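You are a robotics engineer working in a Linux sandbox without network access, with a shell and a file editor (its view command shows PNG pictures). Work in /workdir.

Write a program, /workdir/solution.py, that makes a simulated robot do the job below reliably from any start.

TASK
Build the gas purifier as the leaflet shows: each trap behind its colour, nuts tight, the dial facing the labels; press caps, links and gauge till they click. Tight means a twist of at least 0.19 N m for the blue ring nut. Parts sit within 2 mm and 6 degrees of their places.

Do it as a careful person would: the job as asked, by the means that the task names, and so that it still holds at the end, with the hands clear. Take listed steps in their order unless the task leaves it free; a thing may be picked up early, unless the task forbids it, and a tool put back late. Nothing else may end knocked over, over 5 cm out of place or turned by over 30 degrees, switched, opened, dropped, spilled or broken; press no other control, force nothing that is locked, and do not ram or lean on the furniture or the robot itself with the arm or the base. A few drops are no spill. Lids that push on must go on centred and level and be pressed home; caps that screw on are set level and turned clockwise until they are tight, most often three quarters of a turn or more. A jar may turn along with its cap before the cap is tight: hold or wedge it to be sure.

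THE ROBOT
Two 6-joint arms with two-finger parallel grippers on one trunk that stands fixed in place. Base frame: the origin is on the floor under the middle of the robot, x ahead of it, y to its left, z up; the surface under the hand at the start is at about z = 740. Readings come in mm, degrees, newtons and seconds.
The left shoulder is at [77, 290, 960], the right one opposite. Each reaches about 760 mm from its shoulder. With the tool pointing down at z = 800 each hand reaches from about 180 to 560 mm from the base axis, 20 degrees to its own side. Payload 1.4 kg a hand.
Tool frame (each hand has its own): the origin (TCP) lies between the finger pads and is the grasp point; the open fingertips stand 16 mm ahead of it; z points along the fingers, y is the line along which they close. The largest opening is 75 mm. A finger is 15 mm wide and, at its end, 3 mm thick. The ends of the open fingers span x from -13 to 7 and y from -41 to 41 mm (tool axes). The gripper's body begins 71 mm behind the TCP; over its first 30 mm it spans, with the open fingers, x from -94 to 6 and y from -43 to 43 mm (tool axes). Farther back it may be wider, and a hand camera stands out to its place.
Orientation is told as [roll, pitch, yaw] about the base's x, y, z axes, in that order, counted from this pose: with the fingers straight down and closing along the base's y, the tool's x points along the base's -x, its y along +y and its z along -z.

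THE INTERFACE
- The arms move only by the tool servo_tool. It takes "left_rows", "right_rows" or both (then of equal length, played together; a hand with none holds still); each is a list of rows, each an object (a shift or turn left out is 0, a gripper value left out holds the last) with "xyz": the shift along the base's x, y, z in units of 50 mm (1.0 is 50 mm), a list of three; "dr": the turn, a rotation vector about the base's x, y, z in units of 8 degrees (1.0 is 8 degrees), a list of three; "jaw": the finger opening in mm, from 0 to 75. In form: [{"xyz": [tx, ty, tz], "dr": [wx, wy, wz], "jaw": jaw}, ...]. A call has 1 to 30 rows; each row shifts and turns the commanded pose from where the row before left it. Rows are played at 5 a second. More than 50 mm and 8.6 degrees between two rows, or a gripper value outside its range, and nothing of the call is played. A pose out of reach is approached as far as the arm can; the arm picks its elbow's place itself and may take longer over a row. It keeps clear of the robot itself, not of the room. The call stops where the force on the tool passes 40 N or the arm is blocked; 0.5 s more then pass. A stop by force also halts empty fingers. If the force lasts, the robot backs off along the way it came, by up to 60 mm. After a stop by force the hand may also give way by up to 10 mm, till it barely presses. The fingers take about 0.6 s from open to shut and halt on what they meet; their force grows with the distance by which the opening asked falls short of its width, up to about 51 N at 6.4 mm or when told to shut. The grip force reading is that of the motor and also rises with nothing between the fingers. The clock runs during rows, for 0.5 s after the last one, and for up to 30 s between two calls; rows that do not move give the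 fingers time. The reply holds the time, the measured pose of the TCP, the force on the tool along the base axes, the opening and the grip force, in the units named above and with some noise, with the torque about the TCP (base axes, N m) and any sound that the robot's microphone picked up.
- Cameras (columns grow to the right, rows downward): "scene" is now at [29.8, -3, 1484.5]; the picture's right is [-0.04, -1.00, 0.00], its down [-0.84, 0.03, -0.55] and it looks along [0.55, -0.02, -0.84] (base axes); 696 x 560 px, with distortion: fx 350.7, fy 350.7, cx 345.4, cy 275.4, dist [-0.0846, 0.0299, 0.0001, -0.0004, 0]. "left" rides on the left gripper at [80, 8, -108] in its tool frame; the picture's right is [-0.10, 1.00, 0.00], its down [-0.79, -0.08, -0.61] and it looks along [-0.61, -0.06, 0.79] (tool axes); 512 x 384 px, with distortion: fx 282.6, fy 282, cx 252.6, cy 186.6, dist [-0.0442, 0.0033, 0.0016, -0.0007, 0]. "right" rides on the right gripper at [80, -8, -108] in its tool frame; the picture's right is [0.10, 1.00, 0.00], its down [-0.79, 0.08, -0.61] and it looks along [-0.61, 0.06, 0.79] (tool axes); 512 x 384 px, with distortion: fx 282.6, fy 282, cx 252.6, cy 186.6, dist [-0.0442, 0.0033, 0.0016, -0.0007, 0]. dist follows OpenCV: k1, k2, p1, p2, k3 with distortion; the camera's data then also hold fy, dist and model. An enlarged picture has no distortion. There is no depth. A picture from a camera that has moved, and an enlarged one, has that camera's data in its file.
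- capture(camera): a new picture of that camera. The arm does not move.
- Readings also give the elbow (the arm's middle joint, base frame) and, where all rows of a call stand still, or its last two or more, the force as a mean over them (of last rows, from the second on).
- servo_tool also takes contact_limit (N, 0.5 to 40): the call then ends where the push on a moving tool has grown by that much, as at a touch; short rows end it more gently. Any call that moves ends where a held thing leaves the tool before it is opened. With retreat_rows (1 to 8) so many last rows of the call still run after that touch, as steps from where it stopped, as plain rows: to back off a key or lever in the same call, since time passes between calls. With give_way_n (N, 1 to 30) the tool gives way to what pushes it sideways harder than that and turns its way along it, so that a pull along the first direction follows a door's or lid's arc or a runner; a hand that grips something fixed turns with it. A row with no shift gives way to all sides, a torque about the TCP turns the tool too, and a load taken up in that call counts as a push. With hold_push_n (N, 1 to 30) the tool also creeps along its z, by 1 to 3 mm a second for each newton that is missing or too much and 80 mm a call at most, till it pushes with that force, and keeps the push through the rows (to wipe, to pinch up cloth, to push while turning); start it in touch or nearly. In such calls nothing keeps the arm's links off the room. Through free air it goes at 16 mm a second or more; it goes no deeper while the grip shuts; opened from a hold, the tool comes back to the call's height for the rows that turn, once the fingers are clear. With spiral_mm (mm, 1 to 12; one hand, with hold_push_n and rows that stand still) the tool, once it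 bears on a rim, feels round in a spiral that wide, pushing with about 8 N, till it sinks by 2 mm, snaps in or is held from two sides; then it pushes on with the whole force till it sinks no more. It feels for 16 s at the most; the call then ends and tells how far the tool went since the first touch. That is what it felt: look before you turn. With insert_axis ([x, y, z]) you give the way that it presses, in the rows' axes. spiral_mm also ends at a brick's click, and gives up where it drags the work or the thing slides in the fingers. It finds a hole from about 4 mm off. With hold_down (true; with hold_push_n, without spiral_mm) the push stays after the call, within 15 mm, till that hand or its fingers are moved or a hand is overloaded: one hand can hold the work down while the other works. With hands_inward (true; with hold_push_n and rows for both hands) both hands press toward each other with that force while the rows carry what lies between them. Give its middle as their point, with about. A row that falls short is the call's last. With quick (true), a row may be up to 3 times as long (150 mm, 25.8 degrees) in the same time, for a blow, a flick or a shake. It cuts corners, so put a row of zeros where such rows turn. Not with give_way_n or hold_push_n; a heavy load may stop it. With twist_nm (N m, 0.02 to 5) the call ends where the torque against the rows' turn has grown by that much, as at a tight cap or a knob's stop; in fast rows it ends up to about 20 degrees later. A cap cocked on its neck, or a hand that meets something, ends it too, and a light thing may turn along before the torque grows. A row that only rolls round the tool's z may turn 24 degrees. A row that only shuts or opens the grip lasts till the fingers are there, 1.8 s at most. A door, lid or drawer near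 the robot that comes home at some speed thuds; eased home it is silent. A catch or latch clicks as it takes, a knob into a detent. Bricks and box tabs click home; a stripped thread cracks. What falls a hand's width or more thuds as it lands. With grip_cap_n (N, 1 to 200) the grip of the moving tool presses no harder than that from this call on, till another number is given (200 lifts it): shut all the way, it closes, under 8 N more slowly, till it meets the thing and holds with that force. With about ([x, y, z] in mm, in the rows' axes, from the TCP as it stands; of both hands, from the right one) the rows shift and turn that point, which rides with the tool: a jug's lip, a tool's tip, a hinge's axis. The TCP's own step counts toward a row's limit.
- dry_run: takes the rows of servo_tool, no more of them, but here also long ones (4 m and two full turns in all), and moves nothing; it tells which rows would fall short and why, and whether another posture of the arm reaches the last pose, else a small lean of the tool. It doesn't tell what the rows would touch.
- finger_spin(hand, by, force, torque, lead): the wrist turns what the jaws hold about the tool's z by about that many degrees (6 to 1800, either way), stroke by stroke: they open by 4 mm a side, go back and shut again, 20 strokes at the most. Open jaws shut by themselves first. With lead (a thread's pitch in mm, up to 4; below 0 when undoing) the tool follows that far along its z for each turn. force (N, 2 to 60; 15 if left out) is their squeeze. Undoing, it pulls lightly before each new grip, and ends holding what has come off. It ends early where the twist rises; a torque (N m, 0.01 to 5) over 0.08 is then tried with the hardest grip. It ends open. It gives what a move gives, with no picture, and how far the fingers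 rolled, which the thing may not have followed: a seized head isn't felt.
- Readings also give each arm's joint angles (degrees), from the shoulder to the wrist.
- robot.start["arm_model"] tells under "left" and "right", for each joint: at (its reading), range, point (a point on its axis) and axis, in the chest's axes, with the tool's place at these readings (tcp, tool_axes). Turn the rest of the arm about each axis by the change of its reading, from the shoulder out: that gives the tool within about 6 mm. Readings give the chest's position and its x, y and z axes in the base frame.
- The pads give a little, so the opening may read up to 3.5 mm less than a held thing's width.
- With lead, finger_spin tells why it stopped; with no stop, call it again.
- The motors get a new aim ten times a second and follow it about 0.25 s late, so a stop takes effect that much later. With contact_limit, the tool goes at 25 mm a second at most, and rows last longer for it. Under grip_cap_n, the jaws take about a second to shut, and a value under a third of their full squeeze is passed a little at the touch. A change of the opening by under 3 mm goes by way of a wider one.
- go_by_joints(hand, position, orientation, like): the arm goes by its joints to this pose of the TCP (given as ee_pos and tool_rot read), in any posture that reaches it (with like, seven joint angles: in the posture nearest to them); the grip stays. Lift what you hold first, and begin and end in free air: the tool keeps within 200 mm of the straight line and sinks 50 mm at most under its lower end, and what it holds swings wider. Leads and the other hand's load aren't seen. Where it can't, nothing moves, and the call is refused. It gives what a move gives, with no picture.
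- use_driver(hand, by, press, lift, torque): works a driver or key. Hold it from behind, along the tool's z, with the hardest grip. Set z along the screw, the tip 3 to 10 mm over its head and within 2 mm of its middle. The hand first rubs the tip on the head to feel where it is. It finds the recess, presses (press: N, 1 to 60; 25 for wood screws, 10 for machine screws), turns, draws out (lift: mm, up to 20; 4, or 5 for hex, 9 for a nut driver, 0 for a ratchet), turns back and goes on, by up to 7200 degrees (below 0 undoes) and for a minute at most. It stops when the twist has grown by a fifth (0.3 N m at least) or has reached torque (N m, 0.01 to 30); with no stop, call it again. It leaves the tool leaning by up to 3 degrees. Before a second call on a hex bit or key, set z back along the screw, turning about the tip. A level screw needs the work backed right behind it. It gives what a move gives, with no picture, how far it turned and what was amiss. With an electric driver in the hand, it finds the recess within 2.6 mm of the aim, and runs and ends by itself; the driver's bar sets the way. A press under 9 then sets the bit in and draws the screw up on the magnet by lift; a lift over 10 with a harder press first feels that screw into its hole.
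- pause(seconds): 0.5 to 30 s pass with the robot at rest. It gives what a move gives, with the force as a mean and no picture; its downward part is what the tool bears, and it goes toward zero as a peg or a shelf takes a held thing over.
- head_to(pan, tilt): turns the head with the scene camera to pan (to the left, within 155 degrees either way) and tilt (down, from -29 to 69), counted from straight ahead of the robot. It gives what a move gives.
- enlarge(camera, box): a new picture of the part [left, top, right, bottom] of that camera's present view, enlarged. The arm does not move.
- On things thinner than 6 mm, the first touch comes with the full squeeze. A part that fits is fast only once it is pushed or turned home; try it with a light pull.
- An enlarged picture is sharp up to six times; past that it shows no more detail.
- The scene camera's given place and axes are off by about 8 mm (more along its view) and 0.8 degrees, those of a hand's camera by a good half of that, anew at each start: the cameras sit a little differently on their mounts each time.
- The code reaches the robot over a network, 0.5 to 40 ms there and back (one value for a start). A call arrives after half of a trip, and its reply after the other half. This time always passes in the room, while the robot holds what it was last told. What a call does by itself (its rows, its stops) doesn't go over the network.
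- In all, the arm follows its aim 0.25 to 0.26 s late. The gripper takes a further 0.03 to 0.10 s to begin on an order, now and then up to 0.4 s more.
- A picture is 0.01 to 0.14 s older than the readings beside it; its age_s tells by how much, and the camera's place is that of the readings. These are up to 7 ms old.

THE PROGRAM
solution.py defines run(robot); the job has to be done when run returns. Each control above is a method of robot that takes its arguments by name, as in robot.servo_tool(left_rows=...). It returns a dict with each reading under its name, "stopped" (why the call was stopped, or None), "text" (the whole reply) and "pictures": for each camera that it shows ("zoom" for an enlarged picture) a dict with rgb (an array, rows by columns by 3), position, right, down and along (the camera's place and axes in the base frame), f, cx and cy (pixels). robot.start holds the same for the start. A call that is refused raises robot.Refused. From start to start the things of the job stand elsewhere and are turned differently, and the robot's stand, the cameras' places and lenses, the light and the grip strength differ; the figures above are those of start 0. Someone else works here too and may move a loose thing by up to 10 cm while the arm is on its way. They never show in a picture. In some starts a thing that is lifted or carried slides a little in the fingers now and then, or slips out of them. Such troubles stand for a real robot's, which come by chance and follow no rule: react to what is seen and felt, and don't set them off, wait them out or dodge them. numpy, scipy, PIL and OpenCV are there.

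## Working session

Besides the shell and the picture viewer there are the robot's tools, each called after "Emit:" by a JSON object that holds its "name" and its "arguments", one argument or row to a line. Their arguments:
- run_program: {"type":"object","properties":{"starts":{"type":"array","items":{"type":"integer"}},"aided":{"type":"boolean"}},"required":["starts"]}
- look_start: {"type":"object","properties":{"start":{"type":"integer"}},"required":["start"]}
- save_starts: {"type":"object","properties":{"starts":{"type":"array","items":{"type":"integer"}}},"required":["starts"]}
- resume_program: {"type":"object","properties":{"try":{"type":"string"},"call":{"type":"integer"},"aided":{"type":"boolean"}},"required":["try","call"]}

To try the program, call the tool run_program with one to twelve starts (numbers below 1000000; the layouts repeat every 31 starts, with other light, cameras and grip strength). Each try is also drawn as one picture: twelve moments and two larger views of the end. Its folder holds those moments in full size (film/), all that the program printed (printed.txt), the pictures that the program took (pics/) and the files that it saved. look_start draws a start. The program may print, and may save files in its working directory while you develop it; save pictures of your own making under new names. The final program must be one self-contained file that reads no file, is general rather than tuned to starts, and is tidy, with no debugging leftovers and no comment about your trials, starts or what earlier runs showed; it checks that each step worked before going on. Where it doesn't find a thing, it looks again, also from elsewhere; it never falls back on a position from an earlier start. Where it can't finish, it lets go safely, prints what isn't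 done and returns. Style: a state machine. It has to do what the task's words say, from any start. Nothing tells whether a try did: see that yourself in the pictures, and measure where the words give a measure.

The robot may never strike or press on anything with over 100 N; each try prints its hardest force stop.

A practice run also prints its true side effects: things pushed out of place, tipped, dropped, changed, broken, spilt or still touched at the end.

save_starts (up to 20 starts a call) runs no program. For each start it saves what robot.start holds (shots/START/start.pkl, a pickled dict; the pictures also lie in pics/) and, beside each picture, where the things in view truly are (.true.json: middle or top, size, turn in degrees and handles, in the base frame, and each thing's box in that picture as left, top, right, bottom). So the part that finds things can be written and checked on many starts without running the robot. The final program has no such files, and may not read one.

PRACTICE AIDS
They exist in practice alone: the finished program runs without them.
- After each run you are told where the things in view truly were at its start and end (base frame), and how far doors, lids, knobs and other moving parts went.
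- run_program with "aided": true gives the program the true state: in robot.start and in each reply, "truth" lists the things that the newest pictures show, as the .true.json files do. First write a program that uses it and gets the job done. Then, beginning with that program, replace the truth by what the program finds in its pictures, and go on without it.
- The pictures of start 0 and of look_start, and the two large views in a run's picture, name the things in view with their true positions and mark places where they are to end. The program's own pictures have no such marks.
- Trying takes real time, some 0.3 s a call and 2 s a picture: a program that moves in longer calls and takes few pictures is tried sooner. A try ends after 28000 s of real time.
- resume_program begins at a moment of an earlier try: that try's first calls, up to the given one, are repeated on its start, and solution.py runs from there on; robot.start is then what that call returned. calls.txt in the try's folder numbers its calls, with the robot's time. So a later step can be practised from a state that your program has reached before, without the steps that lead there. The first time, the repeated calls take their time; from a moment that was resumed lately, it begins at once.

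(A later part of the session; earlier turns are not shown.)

```bash
cd /workdir && cat src/40_* src/45_*
```

```text
# ---------------------------------------------------------------- the arms' kinematics and the hand's form

TABLE = 740.0
UPPER_ARM, FOREARM, CRANK = 264.0, np.hypot(245, 60), np.arctan2(245, 60)
WRIST, HAND, HAND_OFFSET = 74.0, 166.3, 44.0
LOWEST = np.radians([-130, -85, -68, -88, -88, -118])
HIGHEST = np.radians([130, 115, 84, 88, 88, 118])
STIFFNESS = 1000.0 * np.array([80, 80, 80, 10, 10, 10])
FRICTION = np.radians([0.25, 0.75, 0.45, 0.35, 0.3, 0.3])
RUN_UP = np.radians([1.1, 1.8, 1.5, 1.6, 2.2, 1.6])
FINGERS_DOWN = np.diag([-1.0, 1, -1])
TIP, PALM, WIDEST = 16.3, -62.5, 75.0


def chain(sign, q):
    """Axes of the six joints, points on them and the tool's pose, for one or many sets of angles."""
    a = np.moveaxis(np.asarray(q, float), -1, 0)[..., None]
    out, side = np.cos(a[0]) * EX + np.sin(a[0]) * EY, np.cos(a[0]) * EY - np.sin(a[0]) * EX

    def leaning(angle):
        return np.sin(angle) * out + np.cos(angle) * EZ

    root = np.array([60, 300 * sign, 960]) + 0 * out
    shoulder = root + 20 * out
    elbow = shoulder + UPPER_ARM * leaning(a[1])
    wrist = elbow + FOREARM * leaning(a[1] + a[2] + CRANK)
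    up, ahead = leaning(a[1] + a[2] + a[3]), leaning(a[1] + a[2] + a[3] + np.pi / 2)
    knuckle = wrist + WRIST * ahead
    z, across = np.cos(a[4]) * ahead + np.sin(a[4]) * side, np.cos(a[4]) * side - np.sin(a[4]) * ahead
    x, y = np.sin(a[5]) * across - np.cos(a[5]) * up, np.cos(a[5]) * across + np.sin(a[5]) * up
    T = np.zeros(out.shape[:-1] + (4, 4))
    T[..., :3, :], T[..., 3, 3] = np.stack([x, y, z, knuckle + HAND * z + HAND_OFFSET * x], -1), 1
    return (np.stack([EZ + 0 * out, side, side, side, up, z], -2),
            np.stack([root, shoulder, elbow, wrist, knuckle, knuckle], -2), T)


def fold(out, up):
    """Shoulder and elbow angles that bring the wrist so far out and up, or as near as they can."""
    bend = np.arccos(np.clip((out ** 2 + up ** 2 - UPPER_ARM ** 2 - FOREARM ** 2) / (2 * UPPER_ARM * FOREARM), -1, 1))
    return np.arctan2(out, up) - np.arctan2(FOREARM * np.sin(bend), UPPER_ARM + FOREARM * np.cos(bend)), bend - CRANK


def solve(sign, T):
    """Joint angles for one or many tool poses; a pose out of reach gets angles beyond the limits."""
    x, y, z, tcp = np.moveaxis(T[..., :3, :], (-1, -2), (0, 1))
    knuckle = tcp - HAND * z - HAND_OFFSET * x
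    dx, dy, dz = knuckle[0] - 60, knuckle[1] - 300 * sign, knuckle[2] - 960
    base = np.arctan2(dy, dx)
    x_side, y_side, z_side = (np.cos(base) * v[1] - np.sin(base) * v[0] for v in (x, y, z))
    pitch = np.arctan2(-z[2], np.cos(base) * z[0] + np.sin(base) * z[1])
    shoulder, elbow = fold(np.hypot(dx, dy) - 20 - WRIST * np.cos(pitch), dz + WRIST * np.sin(pitch))
    return np.stack([base, shoulder, elbow, pitch - shoulder - elbow, np.arcsin(np.clip(z_side, -1, 1)),
                     np.arctan2(x_side, y_side)], -1)


def leeway(q):
    """The angle by which the joints stay within their limits."""
    return np.minimum(q - LOWEST, HIGHEST - q).min(-1)


def raised(q, height, inward=0.0):
    """Joint angles with the wrist higher up and drawn in, and the hand turned as little as can be."""
    out = UPPER_ARM * np.sin(q[1]) + FOREARM * np.sin(q[1] + q[2] + CRANK) - inward
    up = UPPER_ARM * np.cos(q[1]) + FOREARM * np.cos(q[1] + q[2] + CRANK) + height
    shoulder, elbow = fold(np.clip(out, 130, np.sqrt(max(512 ** 2 - up ** 2, 130 ** 2))), up)
    wrist = np.clip(q[1] + q[2] + q[3] - shoulder - elbow, LOWEST[3] + 2 * DEG, HIGHEST[3] - 2 * DEG)
    return np.array([q[0], shoulder, elbow, wrist, q[4], q[5]])


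def leaning_hand(azimuth, pitch, roll=0.0):
    """The tool's axes when it points down, leaning by pitch toward the azimuth."""
    return spin(EZ, azimuth) @ spin(EY, -pitch) @ spin(EZ, roll) @ pose(FINGERS_DOWN)


FINGER_SECTIONS = np.array([(TIP, -5, 3), (12, -8, 3.7), (6, -13, 4.8), (-2, -19, 6.2), (-11, -24, 8), (-23, -32, 13),
                            (-35, -40, 18), (-48, -51, 24), (PALM, -60, 26)])
CAMERA_BOX = carry(shift(85, 0, -114) @ spin(EY, -37.7 * DEG), block((-21, -22, -12), (21, 22, 12)))


def finger_shape(side):
    """A finger whose pad lies in the tool's plane y = 0."""
    shape = Shape()
    mirror = np.array([1, side, 1])
    for a, b, step in (((7, 2.86, 15.5), (7, 7.67, -10.85), 1.5), ((7, 7.67, -10.85), (7, 22.9, -47), 1.5),
                       ((-5.7, 0.1, 15), (-18.1, 0.1, 0), 1.5), ((-18.1, 0.1, 0), (-34.6, 0.1, -27), 1.5),
                       ((6, 0.3, TIP), (-1, 0.3, TIP), 0.7), ((7, 0.9, TIP), (7, 2.1, TIP), 0.2)):
        shape.line(mirror * a, mirror * b, step)
    if side > 0:
        shape.line((7, 6, -60.3), (7, 23, -60.3), 1.5)
    for sections in (FINGER_SECTIONS[[0, 3, 4]], FINGER_SECTIONS[[4, 7, 8]]):
        shape.hull(mirror * [(x, y, z) for z, back, thick in sections for x in (back, 7) for y in (0, thick)])
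    return shape


def body_shape():
    shape = Shape()
    shape.hull(block((-94, -48, -100), (7, 48, -60)))
    shape.hull(CAMERA_BOX)
    shape.tube((-44, 0, -100), (-44, 0, -200), 36)
    shape.tube((85, 0, -130), (-20, 0, -125), 20)
    return shape


def hand_balls():
    """Balls that outline the hand with a margin: x, y, z, radius, and the side of the finger that carries each."""
    balls = [(x, side * y, z, 0, side) for side in (-1, 1) for z, back, thick in FINGER_SECTIONS
             for x in np.linspace(back, 7, 3 if z > -10 else 4) for y in (0, thick)]
    balls += [(x, y, PALM, 0, 0) for x in (7, -12, -30, -50, -70) for y in np.linspace(-45, 45, 7)]
    balls += [(-80, y, -70, 14, 0) for y in (-30, 0, 30)]
    balls += [(x, y, -88, 20, 0) for x in (-12, -44, -74) for y in (-26, 26)]
    balls += [(-44, 0, z, 38, 0) for z in (-115, -145, -175)]
    balls += [(x, 0, -130, 20, 0) for x in (10, 40, 70)]
    balls += [(*(a + b) / 2, 2, 0) for i, a in enumerate(CAMERA_BOX) for b in CAMERA_BOX[i:] if norm(a - b) < 52]
    balls = np.unique(np.round(balls, 2), axis=0)
    balls[:, 3] += 0.03 * norm(balls[:, :3] - (0, 0, TIP), axis=1)
    return balls


FINGERS = {side: finger_shape(side) for side in (-1, 1)}
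BODY = body_shape()
HAND_BALLS = hand_balls()

# ---------------------------------------------------------------- moving an arm

class Setback(Exception):
    """A step did not work; the state machine looks again and goes on from what it finds."""


class Link:
    """The line to the robot: keeps the newest readings and the sounds heard."""

    def __init__(self, robot):
        self.robot, self.readings, self.sounds = robot, dict(robot.start), []

    def call(self, name, **arguments):
        try:
            reply = getattr(self.robot, name)(**arguments)
        except self.robot.Refused as refusal:
            raise Setback(f"{name} was refused: {refusal}") from None
        self.readings.update(reply)
        self.sounds += [line for line in reply["text"].splitlines() if line.startswith("heard")]
        return reply

    def zoom(self, camera, wide, points, most):
        """An enlarged picture that shows the points; wide tells where they lie in the camera's full view."""
        lens = self.robot.start["pictures"][camera]
        size = np.array(lens["rgb"].shape[1::-1])
        local = carry(inverse(wide), points)
        flat = np.clip(local[:, :2] / np.maximum(local[:, 2:], 1), -1.3, 1.3)
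        r2 = np.sum(flat ** 2, 1, keepdims=True)
        pixels = (lens["cx"], lens["cy"]) + lens["f"] * flat * (1 + lens["dist"][0] * r2 + lens["dist"][1] * r2 ** 2)
        half = size / 2 * np.clip((np.ptp(pixels, axis=0) / size).max(), 1 / most, 1)
        middle = np.clip((pixels.min(0) + pixels.max(0)) / 2, half, size - half)
        box = np.round(np.r_[middle - half, middle + half]).astype(int).tolist()
        return View(self.call("enlarge", camera=camera, box=box)["pictures"]["zoom"])


class Arm:
    """An arm with a running estimate of where its hand and camera truly are, and of its joints' friction."""

    def __init__(self, link, side):
        self.link, self.side, self.sign = link, side, 1 if side == "left" else -1
        self.given_mount = inverse(self.read_pose) @ View(link.robot.start["pictures"][side]).given
        self.aim, self.jaw = None, WIDEST
        self.home = np.radians([62 * self.sign, -12, 0, 80, 0, 0])
        self.forget()

    def forget(self):
        """Goes back to the readings as they are, with their full doubt."""
        self.base, self.offsets, self.mount, self.fixed_at = np.eye(4), np.zeros(6), self.given_mount, self.q
        self.doubt = np.diag(np.r_[12, 12, 4, np.radians([0.2, 0.2, 1, 1.2, 1.2, 1.2, 3, 3, 3]),
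                                   6, 6, 6, np.radians([0.5, 0.5, 0.5])] ** 2)

    def reading(self, name):
        return np.array(self.link.readings[f"{self.side}_{name}"], float)

    @property
    def read_pose(self):
        R = Rotation.from_euler("xyz", self.reading("tool_rot"), degrees=True).as_matrix()
        return pose(R @ FINGERS_DOWN, self.reading("ee_pos"))

    @property
    def q(self):
        return solve(self.sign, self.read_pose)

    @property
    def gap(self):
        return float(self.reading("finger_gap"))

    @property
    def tool(self):
        return self.tool_at(self.q)

    @property
    def root(self):
        return carry(self.base, (60, 300 * self.sign, 960))

    def tool_at(self, q):
        return self.base @ chain(self.sign, q + self.offsets)[2]

    def joints_for(self, T):
        return solve(self.sign, inverse(self.base) @ T) - self.offsets

    def jacobian(self, q, point):
        axes, points, _ = chain(self.sign, q + self.offsets)
        axes, points = axes @ self.base[:3, :3].T, carry(self.base, points)
        return np.c_[np.cross(axes, point - points), axes].T

    def balls(self, q, gap, held=np.zeros((0, 3))):
        """Balls (x, y, z, radius) round the hand, the points that it holds and the forearm, for many postures."""
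        _, points, T = chain(self.sign, q + self.offsets)
        T = self.base @ T
        hand = np.vstack([HAND_BALLS, np.c_[held, np.zeros((len(held), 2))]])
        opened = hand[:, 4:] * (np.asarray(gap)[..., None] / 2 * T[..., :3, 1])[..., None, :]
        shares = np.array([[0, 0.5, 0.5], [0, 1, 0], [0.2, 0.8, 0], [0.4, 0.6, 0], [0.7, 0.3, 0]])
        centres = np.concatenate([carry_all(T, hand[:, :3]) + opened, shares @ carry(self.base, points[..., 2:5, :])], -2)
        radii = np.broadcast_to(np.r_[hand[:, 3], 42, 42, 45, 50, 50][:, None], centres.shape[:-1] + (1,))
        return np.concatenate([centres, radii], -1)

    def screens(self, whole=True):
        """The solids of the hand, and of the whole arm, as they may hide things from a camera."""
        T = self.tool
        bodies = [(FINGERS[side], T @ shift(0, side * self.gap / 2, 0)) for side in FINGERS]
        limbs = Shape()
        if not whole:
            limbs.hulls = BODY.hulls[:1]
            return bodies + [(limbs, T)]
        points = chain(self.sign, self.q + self.offsets)[1]
        for a, b in zip(points[1:4], points[2:5]):
            limbs.tube(a - 30 * unit(b - a), b + 30 * unit(b - a), 45)
        return bodies + [(BODY, T), (limbs, self.base)]

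    # ---- seeing

    def look(self, points=None, most=3.0):
        """A picture of the hand's camera: its full view, or enlarged round the given points."""
        camera = self.tool @ self.mount
        if points is None:
            points, most = carry(camera, [EZ]), 1
        view = self.link.zoom(self.side, camera, points, most)
        view.pose, view.screens = camera, self.screens(whole=False)
        return view

    def absorb(self, rates, view, points, tangents, least):
        """Fits edges of known place and corrects the estimate; rates tells how it moves the camera."""
        expected = rates @ self.doubt @ rates.T + np.linalg.inv(belief(0.1, 0.03))
        prior = np.linalg.inv(expected)
        fit = seek([(view, points, tangents)], view.eye, prior)
        if fit.score < least or fit.count < 60:
            return False
        gain = self.doubt @ rates.T @ prior
        self.doubt = self.doubt - gain @ (expected - np.linalg.inv(fit.information)) @ gain.T
        return gain, inverse(fit.motion) @ view.pose

    def correct(self, step):
        self.base = screw(step[:6], self.root) @ self.base
        self.offsets = self.offsets + step[6:12]
        self.mount = screw(step[12:], self.mount[:3, 3]) @ self.mount

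    def find_fingers(self):
        """Learns how the camera sits on the hand from where it sees the fingers."""
        view = self.look()
        view.pose = self.mount
        points = np.vstack([FINGERS[side].points + side * self.gap / 2 * EY for side in FINGERS])
        tangents = np.vstack([finger.tangents for finger in FINGERS.values()])
        seen = view.shows(points)
        found = self.absorb(np.eye(18)[12:], view, points[seen], tangents[seen], 0.4)
        if found:
            self.correct(found[0] @ screw_of(found[1] @ inverse(self.mount), view.eye))
        return bool(found)

    def fix(self, landmarks, others=(), least=0.33):
        """Learns where the hand truly is from a picture of landmarks; returns that picture or None."""
        q, view = self.q, self.look()
        drift = np.r_[0.7, 0.7, 0.7, np.radians([0, 0, 0, 0.2, 0.08, 0.08, 0.2, 0.2, 0.2]), np.zeros(6)]
        self.doubt = self.doubt + np.diag(drift ** 2) * np.clip(norm(q - self.fixed_at) / (40 * DEG), 0.15, 1)
        self.fixed_at = q
        rates = np.c_[np.eye(6), self.jacobian(q, view.eye), np.kron(np.eye(2), self.tool[:3, :3])]
        rates[:3, 3:6] = np.cross(np.eye(3), view.eye - self.root).T
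        found = self.absorb(rates, view, *visible_edges(view, landmarks, others), least)
        if not found:
            return None
        for _ in range(3):
            self.correct(found[0] @ screw_of(found[1] @ inverse(view.pose), view.eye))
            view.pose = self.tool @ self.mount
        view.screens = self.screens(whole=False)
        return view

    # ---- moving

    def take_aim(self):
        """Sets the commanded pose to where the hand is, so that it is known again."""
        self.aim = self.read_pose
        self.link.call("go_by_joints", hand=self.side, position=self.reading("ee_pos").tolist(),
                       orientation=self.reading("tool_rot").tolist())

    def play(self, commands, jaw=None, rest=0):
        """Sends joint commands as rows, then sets the opening and waits so many rows."""
        rows = []
        for T in chain(self.sign, np.clip(commands, LOWEST - 3 * DEG, HIGHEST))[2] if len(commands) else ():
            step = screw_of(T @ inverse(self.aim), self.aim[:3, 3]) / np.repeat([50, 8 * DEG], 3)
            count = int(max(norm(step[:3]), norm(step[3:])) / 0.98) + 1
            rows += [{"xyz": (step[:3] / count).tolist(), "dr": (step[3:] / count).tolist()}] * count
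            self.aim = T
        if jaw is not None:
            self.jaw = float(np.clip(jaw, 0, WIDEST))
            rows.append({"jaw": self.jaw})
        rows += [{}] * rest
        for first in range(0, len(rows), 30):
            reply = self.link.call("servo_tool", **{f"{self.side}_rows": rows[first:first + 30]})
            if reply["stopped"] or "out of reach" in reply["text"]:
                self.aim = None
                raise Setback(reply["stopped"] or reply["text"].splitlines()[-1])

    def follow(self, path, loads=None, jaw=None, rest=0):
        """Moves through joint angles, one set a row, leading each joint by its friction and its load."""
        if self.aim is None:
            self.take_aim()
        previous = self.q
        lag = solve(self.sign, self.aim) - previous
        lead = np.clip(lag, -FRICTION, FRICTION)
        strain, commands = lag - lead, []
        for i, q in enumerate(path):
            lead = np.clip(lead + 3 * (q - previous), -FRICTION, FRICTION)
            share = min((i + 1) / min(len(path), 4), 1)
            commands.append(q + lead + (1 - share) * strain + share * (0 if loads is None else loads[i]))
            previous = q
        self.play(np.array(commands), jaw, rest)

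    def line(self, T, speed, begin=None):
        """Joint angles along the straight way to a tool pose, at about so many mm a row."""
        begin = self.tool if begin is None else begin
        step = screw_of(T @ inverse(begin), begin[:3, 3])
        count = int(max(norm(step[:3]), 250 * norm(step[3:])) / speed) + 1
        shares = np.arange(1, count + 1) / count
        if speed > 8:
            shares = np.r_[shares[:-1], 1 - 0.3 / count, 1]
        return self.joints_for(np.array([screw(share * step, begin[:3, 3]) @ begin for share in shares]))

    def glide(self, T, speed=15.0, **how):
        """Moves the tool straight to a pose."""
        path = self.line(T, speed)
        if leeway(path).min() < min(leeway(self.q), 0) - 1.5 * DEG:
            raise Setback("the straight way is out of reach")
        self.follow(path, **how)

    def sweep(self, corners, pace=1.0):
        """Moves through joint angles at travelling speed, easing in and out."""
        corners = np.vstack([self.q, corners])
        fine = np.vstack([np.linspace(a, b, 12, endpoint=False) for a, b in zip(corners, corners[1:])] + [corners[-1]])
        T = self.tool_at(fine)
        rows = np.maximum(norm(np.diff(T[:, :3, 3], axis=0), axis=1) / 46,
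                          norm(np.diff(T[:, :3, :3], axis=0), axis=(1, 2)) / np.sqrt(2) / (7.2 * DEG)) / pace
        along = np.r_[0, np.cumsum(rows + 1e-9)]
        count = int(along[-1] + 3)
        speed = np.minimum(np.minimum(np.arange(count) + 0.7, np.arange(count)[::-1] + 0.5) / 2, 1)
        stations = np.cumsum(speed) / speed.sum() * along[-1]
        self.follow(np.array([np.interp(stations, along, joint) for joint in fine.T]).T)

    def travel(self, room, goal, held=np.zeros((0, 3))):
        """Goes to joint angles over the lowest way that keeps clear of the room."""
        begin = self.q
        ends = self.tool_at(np.array([begin, goal]))[:, :3, 3]
        ways = []
        for level, inward in product(TABLE + np.array([0, 80, 120, 160, 200, 250, 300]), (0, 70)):
            corners = [raised(q, level - p[2], inward) if level > p[2] else q for q, p in zip((begin, goal), ends)]
            way = np.vstack([np.linspace(a, b, n) for a, b, n in zip([begin] + corners, corners + [goal], (8, 30, 8))])
            free = clearance(self.balls(way, self.gap, held), room.floors + room.solids)
            away = norm(self.tool_at(way)[:, None, :2, 3] - ends[:, :2], axis=2)
            lack = np.max(np.minimum((free[[0, -1]] - 3 + 0.2 * away).min(1), 22) - free)
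            ways.append((max(lack, 0) + 0.002 * level, free.min() - min(free[0], free[-1], 0), corners))
            if lack <= 0:
                break
        _, spare, corners = min(ways, key=lambda way: way[0])
        if spare < -4:
            raise Setback("no free way for the arm")
        self.sweep(corners + [goal])

    def above(self, T, height):
        """Joint angles for a tool pose that is raised by a height, or for the nearest that the arm can take."""
        q = self.joints_for(shift(0, 0, height) @ T)
        return q if leeway(q) > DEG else np.clip(raised(self.joints_for(T), height), LOWEST + DEG, HIGHEST - DEG)

    def rise(self, height):
        """Goes straight up."""
        T = self.tool
        self.follow([self.above(T, level) for level in np.linspace(0, height, int(height / 10) + 2)[1:]])

    def park(self, room):
        if norm(self.q - self.home) > 8 * DEG:
            self.travel(room, self.home)

    def run_up(self, T, deeper=0.0):
        """Backs off upward and comes down to a pose, always alike, so that what it misses by repeats."""
        q = self.joints_for(T)
        up = self.joints_for(shift(0, 0, 10) @ T) - q
        sense = np.r_[1, np.sign(up[1:4]), -1, 1]
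        back = sense * np.maximum(1.7 * np.abs(up), RUN_UP)
        depths = np.linspace(-10, deeper, int(3.5 + deeper / 3.3) + 1)
        down = self.joints_for(np.array([shift(0, 0, -depth) @ T for depth in depths]))
        way = np.vstack([q + [up + 2 * sense * FRICTION, back + sense * FRICTION, back + sense * FRICTION,
                              (back + up) / 2], down])
        self.play(way - sense * FRICTION, rest=1)

    def loads(self, path, force, point, twist=0.0):
        """Joint leads that make a point in the tool's frame push with a force and twist about the vertical."""
        wrench = np.r_[force, 0, 0, 1000 * twist]
        return [self.jacobian(q, carry(self.tool_at(q), point)).T @ wrench / STIFFNESS for q in path]

    def open(self, gap):
        self.play((), gap, rest=1)

    def relax(self):
        """Takes all push and twist off the hand where it stands."""
        self.follow([self.q] * 3)
```

```bash
cd /workdir && cat src/50_* src/55_*
```

```text
# ---------------------------------------------------------------- the things of the job

SOCKETS = [(x, 26.0) for x in (-84.0, 0.0, 84.0)]
PORTS = [(x, -30.0) for x in (-108.0, -59.0, -25.0, 25.0, 59.0)]
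KNOB = (108.0, -30.0)
HOLDERS = [(87.6, y) for y in (83.2, 49.2, 9.3, -24.7, -80.2)]
POSTS = [(-71.5, y) for y in (-76.0, 0.0, 76.0)]
PLATE_TOP, RIM, BOARD_TOP, SEAL_POST = 20.0, 35.0, 8.0, 15.0


def drum(radius, z0, z1, at=np.eye(4)):
    """A solid to keep clear of: its pose, the half sides of its core, its rounding and its half height."""
    return at @ shift(0, 0, (z0 + z1) / 2), 0.0, 0.0, radius, (z1 - z0) / 2


def slab(half_x, half_y, z0, z1, at=np.eye(4)):
    return at @ shift(0, 0, (z0 + z1) / 2), half_x, half_y, 0.0, (z1 - z0) / 2


def pinch(point, pad, pitch, closing=np.eye(4)):
    """The tool's pose on a thing: the pad's point lies on its point, and the hand leans about the closing line."""
    return shift(point) @ closing @ leaning_hand(0, pitch) @ shift(-np.asarray(pad, float))


class Kind:
    """A kind of thing: how it looks and may rest, the room it takes, and its grasps (pose, width, cost)."""

    def __init__(self, name, colour, shape, solids, grasps=(), symmetry=36, rests=()):
        self.name, self.colour, self.shape, self.solids = name, colour, shape, solids
        self.grasps, self.widths, self.costs = (np.array([grasp[i] for grasp in grasps]) for i in range(3))
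        self.turns = np.array([spin(EZ, 2 * np.pi * i / symmetry) for i in range(symmetry)])
        self.round = symmetry > 2
        self.rests = [np.eye(4)] + [spin(axis, angle * DEG) for axis, angle in rests]
        skin = np.vstack([shape.outline(1e4 * axis)[0] for axis in np.eye(3)])
        self.corners = skin[ConvexHull(skin, qhull_options="QJ").vertices]
        self.middle = self.corners[:, 2].max() / 2 * EZ
        self.radius = norm(self.corners - self.middle, axis=1).max()

    def postures(self, step):
        """The ways it may rest on a level floor, turned in steps of about so many mm at its ends."""
        found = []
        for rest in self.rests:
            span = 2 * np.pi / (len(self.turns) if abs(rest[2, 2]) > 0.99 else 1)
            count = 1 if span < 1 else int(span * self.radius / step) + 1
            found += [spin(EZ, span * i / count) @ rest for i in range(count)]
        return found

    def tilts(self):
        """Turns about its middle by up to 26 degrees, in steps of a few mm at its ends."""
        step = (4.3 if self.round else 5.2) / self.radius
        ticks = step * np.arange(-6, 7)
        vectors = np.stack(np.meshgrid(ticks, ticks, [0.0] if self.round else ticks), -1).reshape(-1, 3)
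        return [about(self.middle, turn(vector)) for vector in vectors if norm(vector) < 26 * DEG]


class Thing:
    def __init__(self, kind, T, merit=0.0):
        self.kind, self.pose, self.merit, self.examined = kind, T, merit, False

    @property
    def upright(self):
        return self.pose[2, 2] > np.cos(3 * DEG)

    @property
    def likelihood(self):
        """Things mostly stand upright, less often lie, and seldom lean far."""
        lean = min(angle_between(self.pose[2, :3], (rest @ T)[2, :3]) for rest in self.kind.rests for T in self.kind.turns)
        return (1.0 if self.pose[2, 2] > 0.9 else 0.87) - 0.06 * (lean > 3 * DEG) - 0.3 * lean ** 2

    @property
    def body(self):
        return self.kind.shape, self.pose

    @property
    def solids(self):
        return [(self.pose @ at, *size) for at, *size in self.kind.solids]

    @property
    def middle(self):
        return carry(self.pose, self.kind.middle)

    @property
    def corners(self):
        return carry(self.pose, self.kind.corners)


PITCHES = np.radians([-135, -112, -90, -70, -58, -48, -38, -28, -15,
                      0, 8, 16, 24, 31, 38, 44, 48.5, 54, 62, 72, 90, 110, 132])


def rim_grasps(width, middle, rise, depth):
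    """Grasps across a flat round thing, nearer to the face that the hand comes from."""
    return [(pinch((middle + rise * np.sign(np.cos(pitch).round(3))) * EZ, (1 + 3 * np.sin(2 * pitch), 0, depth),
                   pitch), width, 0.0) for pitch in PITCHES]


def tube_grasps(width):
    places = [(45 + 28 * np.cos(pitch), pitch, 0.0) for pitch in PITCHES] + [(79, pitch * DEG, 1.0) for pitch in (62, 70, 74)]
    return [(pinch(z * EZ, (-1, 0, 3 + 5 * abs(np.sin(pitch))), pitch), width, cost) for z, pitch, cost in places]


def tip_grasps(width, lowest):
    """Grasps with the very ends of the fingers, which come down to a height on the thing."""
    grasps = []
    for pitch in PITCHES[np.abs(PITCHES) < 55 * DEG]:
        T = pinch((0, 0, 0), (1 + 3.5 * np.sin(pitch), 0, 13), pitch)
        grasps.append((shift(0, 0, lowest - carry(T, [(7, 0, TIP), (-4, 0, TIP)])[:, 2].min()) @ T, width, 0.0))
    return grasps


def plate_kind():
    shape = Shape()
    shape.loop(rectangle(0, 0, 133.5, 66.6, PLATE_TOP), 8)
    shape.hull(block((-133.5, -66.6, 0), (133.5, 66.6, PLATE_TOP)))
    for x, y in SOCKETS:
        shape.turned([(21.65, RIM), (18.85, RIM), (21.65, PLATE_TOP), (18.8, 27.8), (3.4, 37.8)],
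                     [(21.65, PLATE_TOP, RIM), (4, 28, 37)],
                     [(21.55, 18.9, 27, RIM), (21.55, 0, PLATE_TOP, 27.8), (4, 0, 27.8, 37)], shift(x, y, 0))
        shape.loop(rectangle(x, -56, 32, 6.9, PLATE_TOP), 4)
    for x, y in PORTS:
        shape.turned([(7.1, 32), (4.4, 32), (7.1, PLATE_TOP)], [(7.1, PLATE_TOP, 32)], [(7.1, 0, PLATE_TOP, 32)],
                     shift(x, y, 0))
    shape.turned([(13, 44.4)], [], [(13.5, 0, 32, 43.9), (9, 0, PLATE_TOP, 32)], shift(*KNOB, 0))
    shape.paint("red", [(8, 44.4)], shift(*KNOB, 0))
    for corner in rectangle(0, 0, 124.9, 58, 0):
        shape.ring(3, PLATE_TOP, shift(corner))
    solids = [slab(135, 68, 0, PLATE_TOP), slab(151, 9, 0, 19, shift(0, -30, 0)), drum(17, 20, 49, shift(*KNOB, 0))]
    solids += [drum(7, 20, 32, shift(*port, 0)) for port in PORTS] + [drum(21.6, 20, RIM, shift(*at, 0)) for at in SOCKETS]
    return Kind("plate", "red", shape, solids, symmetry=1)


def board_kind(posts, holders):
    shape = Shape().paint("light", [(60, BOARD_TOP), (105, BOARD_TOP)])
    for corners in rectangle(0, 0, 124.3, 114.3, BOARD_TOP), rectangle(0, 0, 124.3, 114.3, 0):
        shape.loop(corners, 7)
    shape.loop(rectangle(-116.6, 0, 5.8, 45, BOARD_TOP), 4)
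    shape.hull(block((-124.3, -114.3, 0), (124.3, 114.3, BOARD_TOP)))
    for x, y in holders:
        shape.turned([(7, 20), (3.5, 20), (7, BOARD_TOP)], [(7, BOARD_TOP, 20)], [(7, 0, BOARD_TOP, 20)], shift(x, y, 0))
    return Kind("board", "light", shape, [slab(125, 115, 0, BOARD_TOP)]
                + [drum(10, BOARD_TOP, SEAL_POST, shift(x, y, 0)) for x, y in posts]
                + [drum(7, BOARD_TOP, 20, shift(x, y, 0)) for x, y in holders], symmetry=1)


def add_fitting(shape, at, across, top):
    """A pin below a hexagon."""
    shape.turned([(2.7, 0)], [(3, 1, 10)], [(3, 0, 0.8, 10), (2.7, 0, 0, 1)], at)
    a = np.radians(np.arange(30, 390, 60))
    low, high = (carry(at, np.c_[across * np.cos(a), across * np.sin(a), z + 0 * a]) for z in (10, top))
    shape.loop(low, 2)
    shape.loop(high, 2)
    shape.hull(np.vstack([low, high]))
    for p, q in zip(low, high):
        shape.line(p, q, 1.7)


def link_kind():
    shape = Shape()
    a = np.radians(np.arange(0, 91, 15))
    for side in (-1, 1):
        add_fitting(shape, shift(17 * side, 0, 0), 6.45, 20.8)
        way = np.vstack([(17, 0, 20.8), np.c_[8 + 9 * np.cos(a), 0 * a, 28 + 9 * np.sin(a)], (0, 0, 37)]) * (side, 1, 1)
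        for p, q in zip(way, way[1:]):
            shape.flank(p, q, 3.07, 1.2)
            shape.tube(p, q, 2.95)
            shape.paint("copper", [(2.9, 0)], pose(swing(EZ, q - p), (p + q) / 2))
    grasps = [(pinch((0, 0, 18), (1 - 2.5 * np.sin(2 * pitch), 0, 12.5), pitch, spin(EZ, np.pi / 2)), 45, 0.3)
              for pitch in PITCHES]
    grasps += [(pinch((0, 0, 37), (0.5, 0, 11), pitch, spin(EX, lean)), 6, 0.3 * pitch ** 2)
               for pitch in np.radians([-30, -15, 0, 15, 30, 45]) for lean in np.radians([-30, -20, -10, 0, 10, 20, 30])]
    return Kind("link", "copper", shape, [slab(22.6, 6.4, 0, 21), slab(20, 3, 21, 40)], grasps, 2, [(EX, 95)])


def gauge_kind():
    shape = Shape()
    add_fitting(shape, np.eye(4), 7.45, 23)
    case = shift(0, 0, 42) @ spin(EX, np.pi / 2)
    shape.turned([(18.45, -10.9), (20, 8), (20, 12), (17.9, 12)], [(19.8, -9.4, 8)],
                 [(18.45, 0, -10.9, 8), (19.8, 0, -9.4, 12)], case)
    shape.paint("black", [(12, -10.9), (19.8, -4)], case).paint("pale", [(9, 12), (13, 12)], case)
    ways = [(np.eye(4), 23, 6)] + [(spin(EY, lean * DEG) @ spin(EZ, np.pi / 2), 40, 0) for lean in (-30, -15, 0, 15, 30)]
    grasps = [(pinch((0, 0, 42 + rise * np.cos(pitch)), (0, 0, 9), pitch, spin(EZ, half) @ closing), width, 0.0)
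              for closing, width, rise in ways for half in (0, np.pi) for pitch in PITCHES]
    return Kind("gauge", "black", shape, [drum(7.4, 0, 24), drum(20, -11, 12, case)], grasps, 1,
                [(EX, 90), (EX, -90), (EY, 66), (EY, -66)])


def trap_kind(colour):
    shape = Shape().turned([(4.3, 0), (18, 0), (18, 3), (15, 3), (14.75, 7.3), (14.95, 82.1), (14.95, 87.9), (13, 90)],
                           [(14.7, 8, 82), (14.95, 82, 88)],
                           [(18, 0, 0, 3), (14.7, 0, 0, 88), (14.95, 0, 82.1, 87.9), (13, 0, 80, 90)])
    shape.paint(colour, [(14.7, z) for z in (20, 35, 50, 65)]).paint("pale", [(8, 90), (17, 3)])
    return Kind(f"{colour} trap", colour, shape, [drum(18, 0, 3), drum(15, 0, 90)], tube_grasps(30),
                rests=[(EY, 92), (EY, 180)])


def sleeve_kind():
    shape = Shape(clear=True).turned([(20.35, 0.1), (20.35, 2.4), (17.4, 89.8), (15.55, 89.8), (15.55, 0)], [], [])
    shape.paint("clear", [(9, z) for z in (6, 25, 45, 65, 84)]).flank(4 * EZ, 90 * EZ, 17.66, 1.1)
    return Kind("sleeve", "clear", shape, [drum(20.5, 0, 3), drum(18, 0, 90)], tube_grasps(36),
                rests=[(EY, 92), (EY, 180)])


def seal_kind():
    shape = Shape().turned([(17.3, 5), (4.8, 5), (18, 0.4)], [(18, 0.5, 4.5)], [(18, 4.8, 0, 4.7)])
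    return Kind("seal", "red", shape.paint("red", [(9, 5), (14, 5)]), [drum(18, 0, 5)], tip_grasps(36, -0.3))


def nut_kind():
    shape = Shape().turned([(28.2, 0.5), (28.2, 16.4), (27.05, 18), (18.5, 18), (18.5, 14), (22.5, 0)], [(28.25, 1, 16)],
                           [(28.1, 22.5, 0, 16.4), (27, 18.5, 14, 18)])
    return Kind("nut", "blue", shape.paint("blue", [(23, 18), (25.5, 0), (28.1, 9)]), [drum(28.3, 0, 18)],
                rim_grasps(56, 9, 3, 11), rests=[(EY, 90), (EY, 180)])


def cap_kind():
    shape = Shape().turned([(21.4, 0.2), (21.4, 11.4), (20, 13), (18.2, 0)], [(21.33, 1, 11)],
                           [(21.4, 18.2, 0, 11.4), (20, 0, 9, 13)])
    return Kind("cap", "black", shape.paint("black", [(8, 13), (16, 13), (21.4, 6), (8, 9)]), [drum(21.5, 0, 13)],
                rim_grasps(43, 6.5, 1.5, 12), rests=[(EY, 90), (EY, 180)])


PLATE, SEAL, SLEEVE, NUT, CAP = plate_kind(), seal_kind(), sleeve_kind(), nut_kind(), cap_kind()
LINK, GAUGE = link_kind(), gauge_kind()
TRAPS = [trap_kind(colour) for colour in ("orange", "green", "black")]
BOARDS = board_kind(POSTS, []), board_kind([], HOLDERS)
SOCKET = Kind("socket", "grey", Shape().turned([(21.6, 20), (21.6, RIM)], [], []), [drum(21.6, 20, RIM)],
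              tip_grasps(43, 24))


# ---------------------------------------------------------------- keeping clear

def clearance(balls, solids, enough=40.0):
    """The least distance between each set of balls (x, y, z, radius) and the solids."""
    flat = balls.reshape(-1, 4).astype(np.float32)
    least = np.full(len(flat), enough, np.float32)
    low, high = flat[:, :3] - flat[:, 3:] - enough, flat[:, :3] + flat[:, 3:] + enough
    all_low, all_high = low.min(0, initial=np.inf), high.max(0, initial=-np.inf)
    for T, half_x, half_y, rounding, half_z in solids:
        span = np.abs(T[:3, :3]) @ (half_x + rounding, half_y + rounding, half_z)
        first, last = T[:3, 3] - span, T[:3, 3] + span
        if (first > all_high).any() or (last < all_low).any():
            continue
        near = np.flatnonzero((low[:, 2] < last[2]) & (low[:, 0] < last[0]) & (high[:, 0] > first[0])
                              & (low[:, 1] < last[1]) & (high[:, 1] > first[1]))
        x, y, z = (np.abs(carry(inverse(T), flat[near, :3])) - (half_x, half_y, half_z)).T
        side = np.hypot(np.maximum(x, 0), np.maximum(y, 0)) + np.minimum(np.maximum(x, y), 0) - rounding
        gap = np.hypot(np.maximum(side, 0), np.maximum(z, 0)) + np.minimum(np.maximum(side, z), 0)
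        least[near] = np.minimum(least[near], gap - flat[near, 3])
    return least.reshape(balls.shape[:-1]).min(-1, initial=enough)


class Room:
    """What a hand has to keep clear of: floors, which it may come close to, and all other solids."""

    def __init__(self, floors, solids):
        self.floors, self.solids = floors, solids

    def costs(self, arm, tools, gaps, rise):
        """How awkward each tool pose is, with the way straight up from it; infinite where it can't be taken."""
        levels = np.linspace(0, rise, 2 + int(rise / 60))
        q = arm.joints_for(np.array([shift(0, 0, level) @ tools for level in levels]))
        slack = leeway(q).min(0)
        costs = np.full(slack.shape, np.inf)
        able = (slack > 2 * DEG) & (np.abs(tools[..., 2, 1]) < 0.6)
        q, slack, tools = q[:, able], slack[able], tools[able]
        balls = arm.balls(q, np.broadcast_to(gaps, able.shape)[able])
        above, beside = clearance(balls[0], self.floors, 2), clearance(balls, self.solids, 14).min(0)
        costs[able] = (np.where((above > -1) & (beside > 0.5), 0, np.inf) + 3 * (1 - beside / 14) ** 2
                       + (np.arccos(np.clip(-tools[:, 2, 2], -1, 1)) / (40 * DEG)) ** 2
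                       + 2 * np.maximum(1 - slack / (14 * DEG), 0) ** 2 + 3 * tools[:, 2, 1] ** 2
                       + 0.3 * q[0, :, 4] ** 2 + 0.1 * q[0, :, 5] ** 2)
        return costs

    def holds(self, arm, kind, T, rise, spare):
        """For each grasp, the least cost of holding a thing at a pose, and the tool's pose for it."""
        tools = T @ kind.turns[:, None] @ kind.grasps
        costs = self.costs(arm, tools, np.minimum(kind.widths + spare, WIDEST), rise) + kind.costs
        best = costs.argmin(0), np.arange(costs.shape[1])
        return costs[best], tools[best]
```

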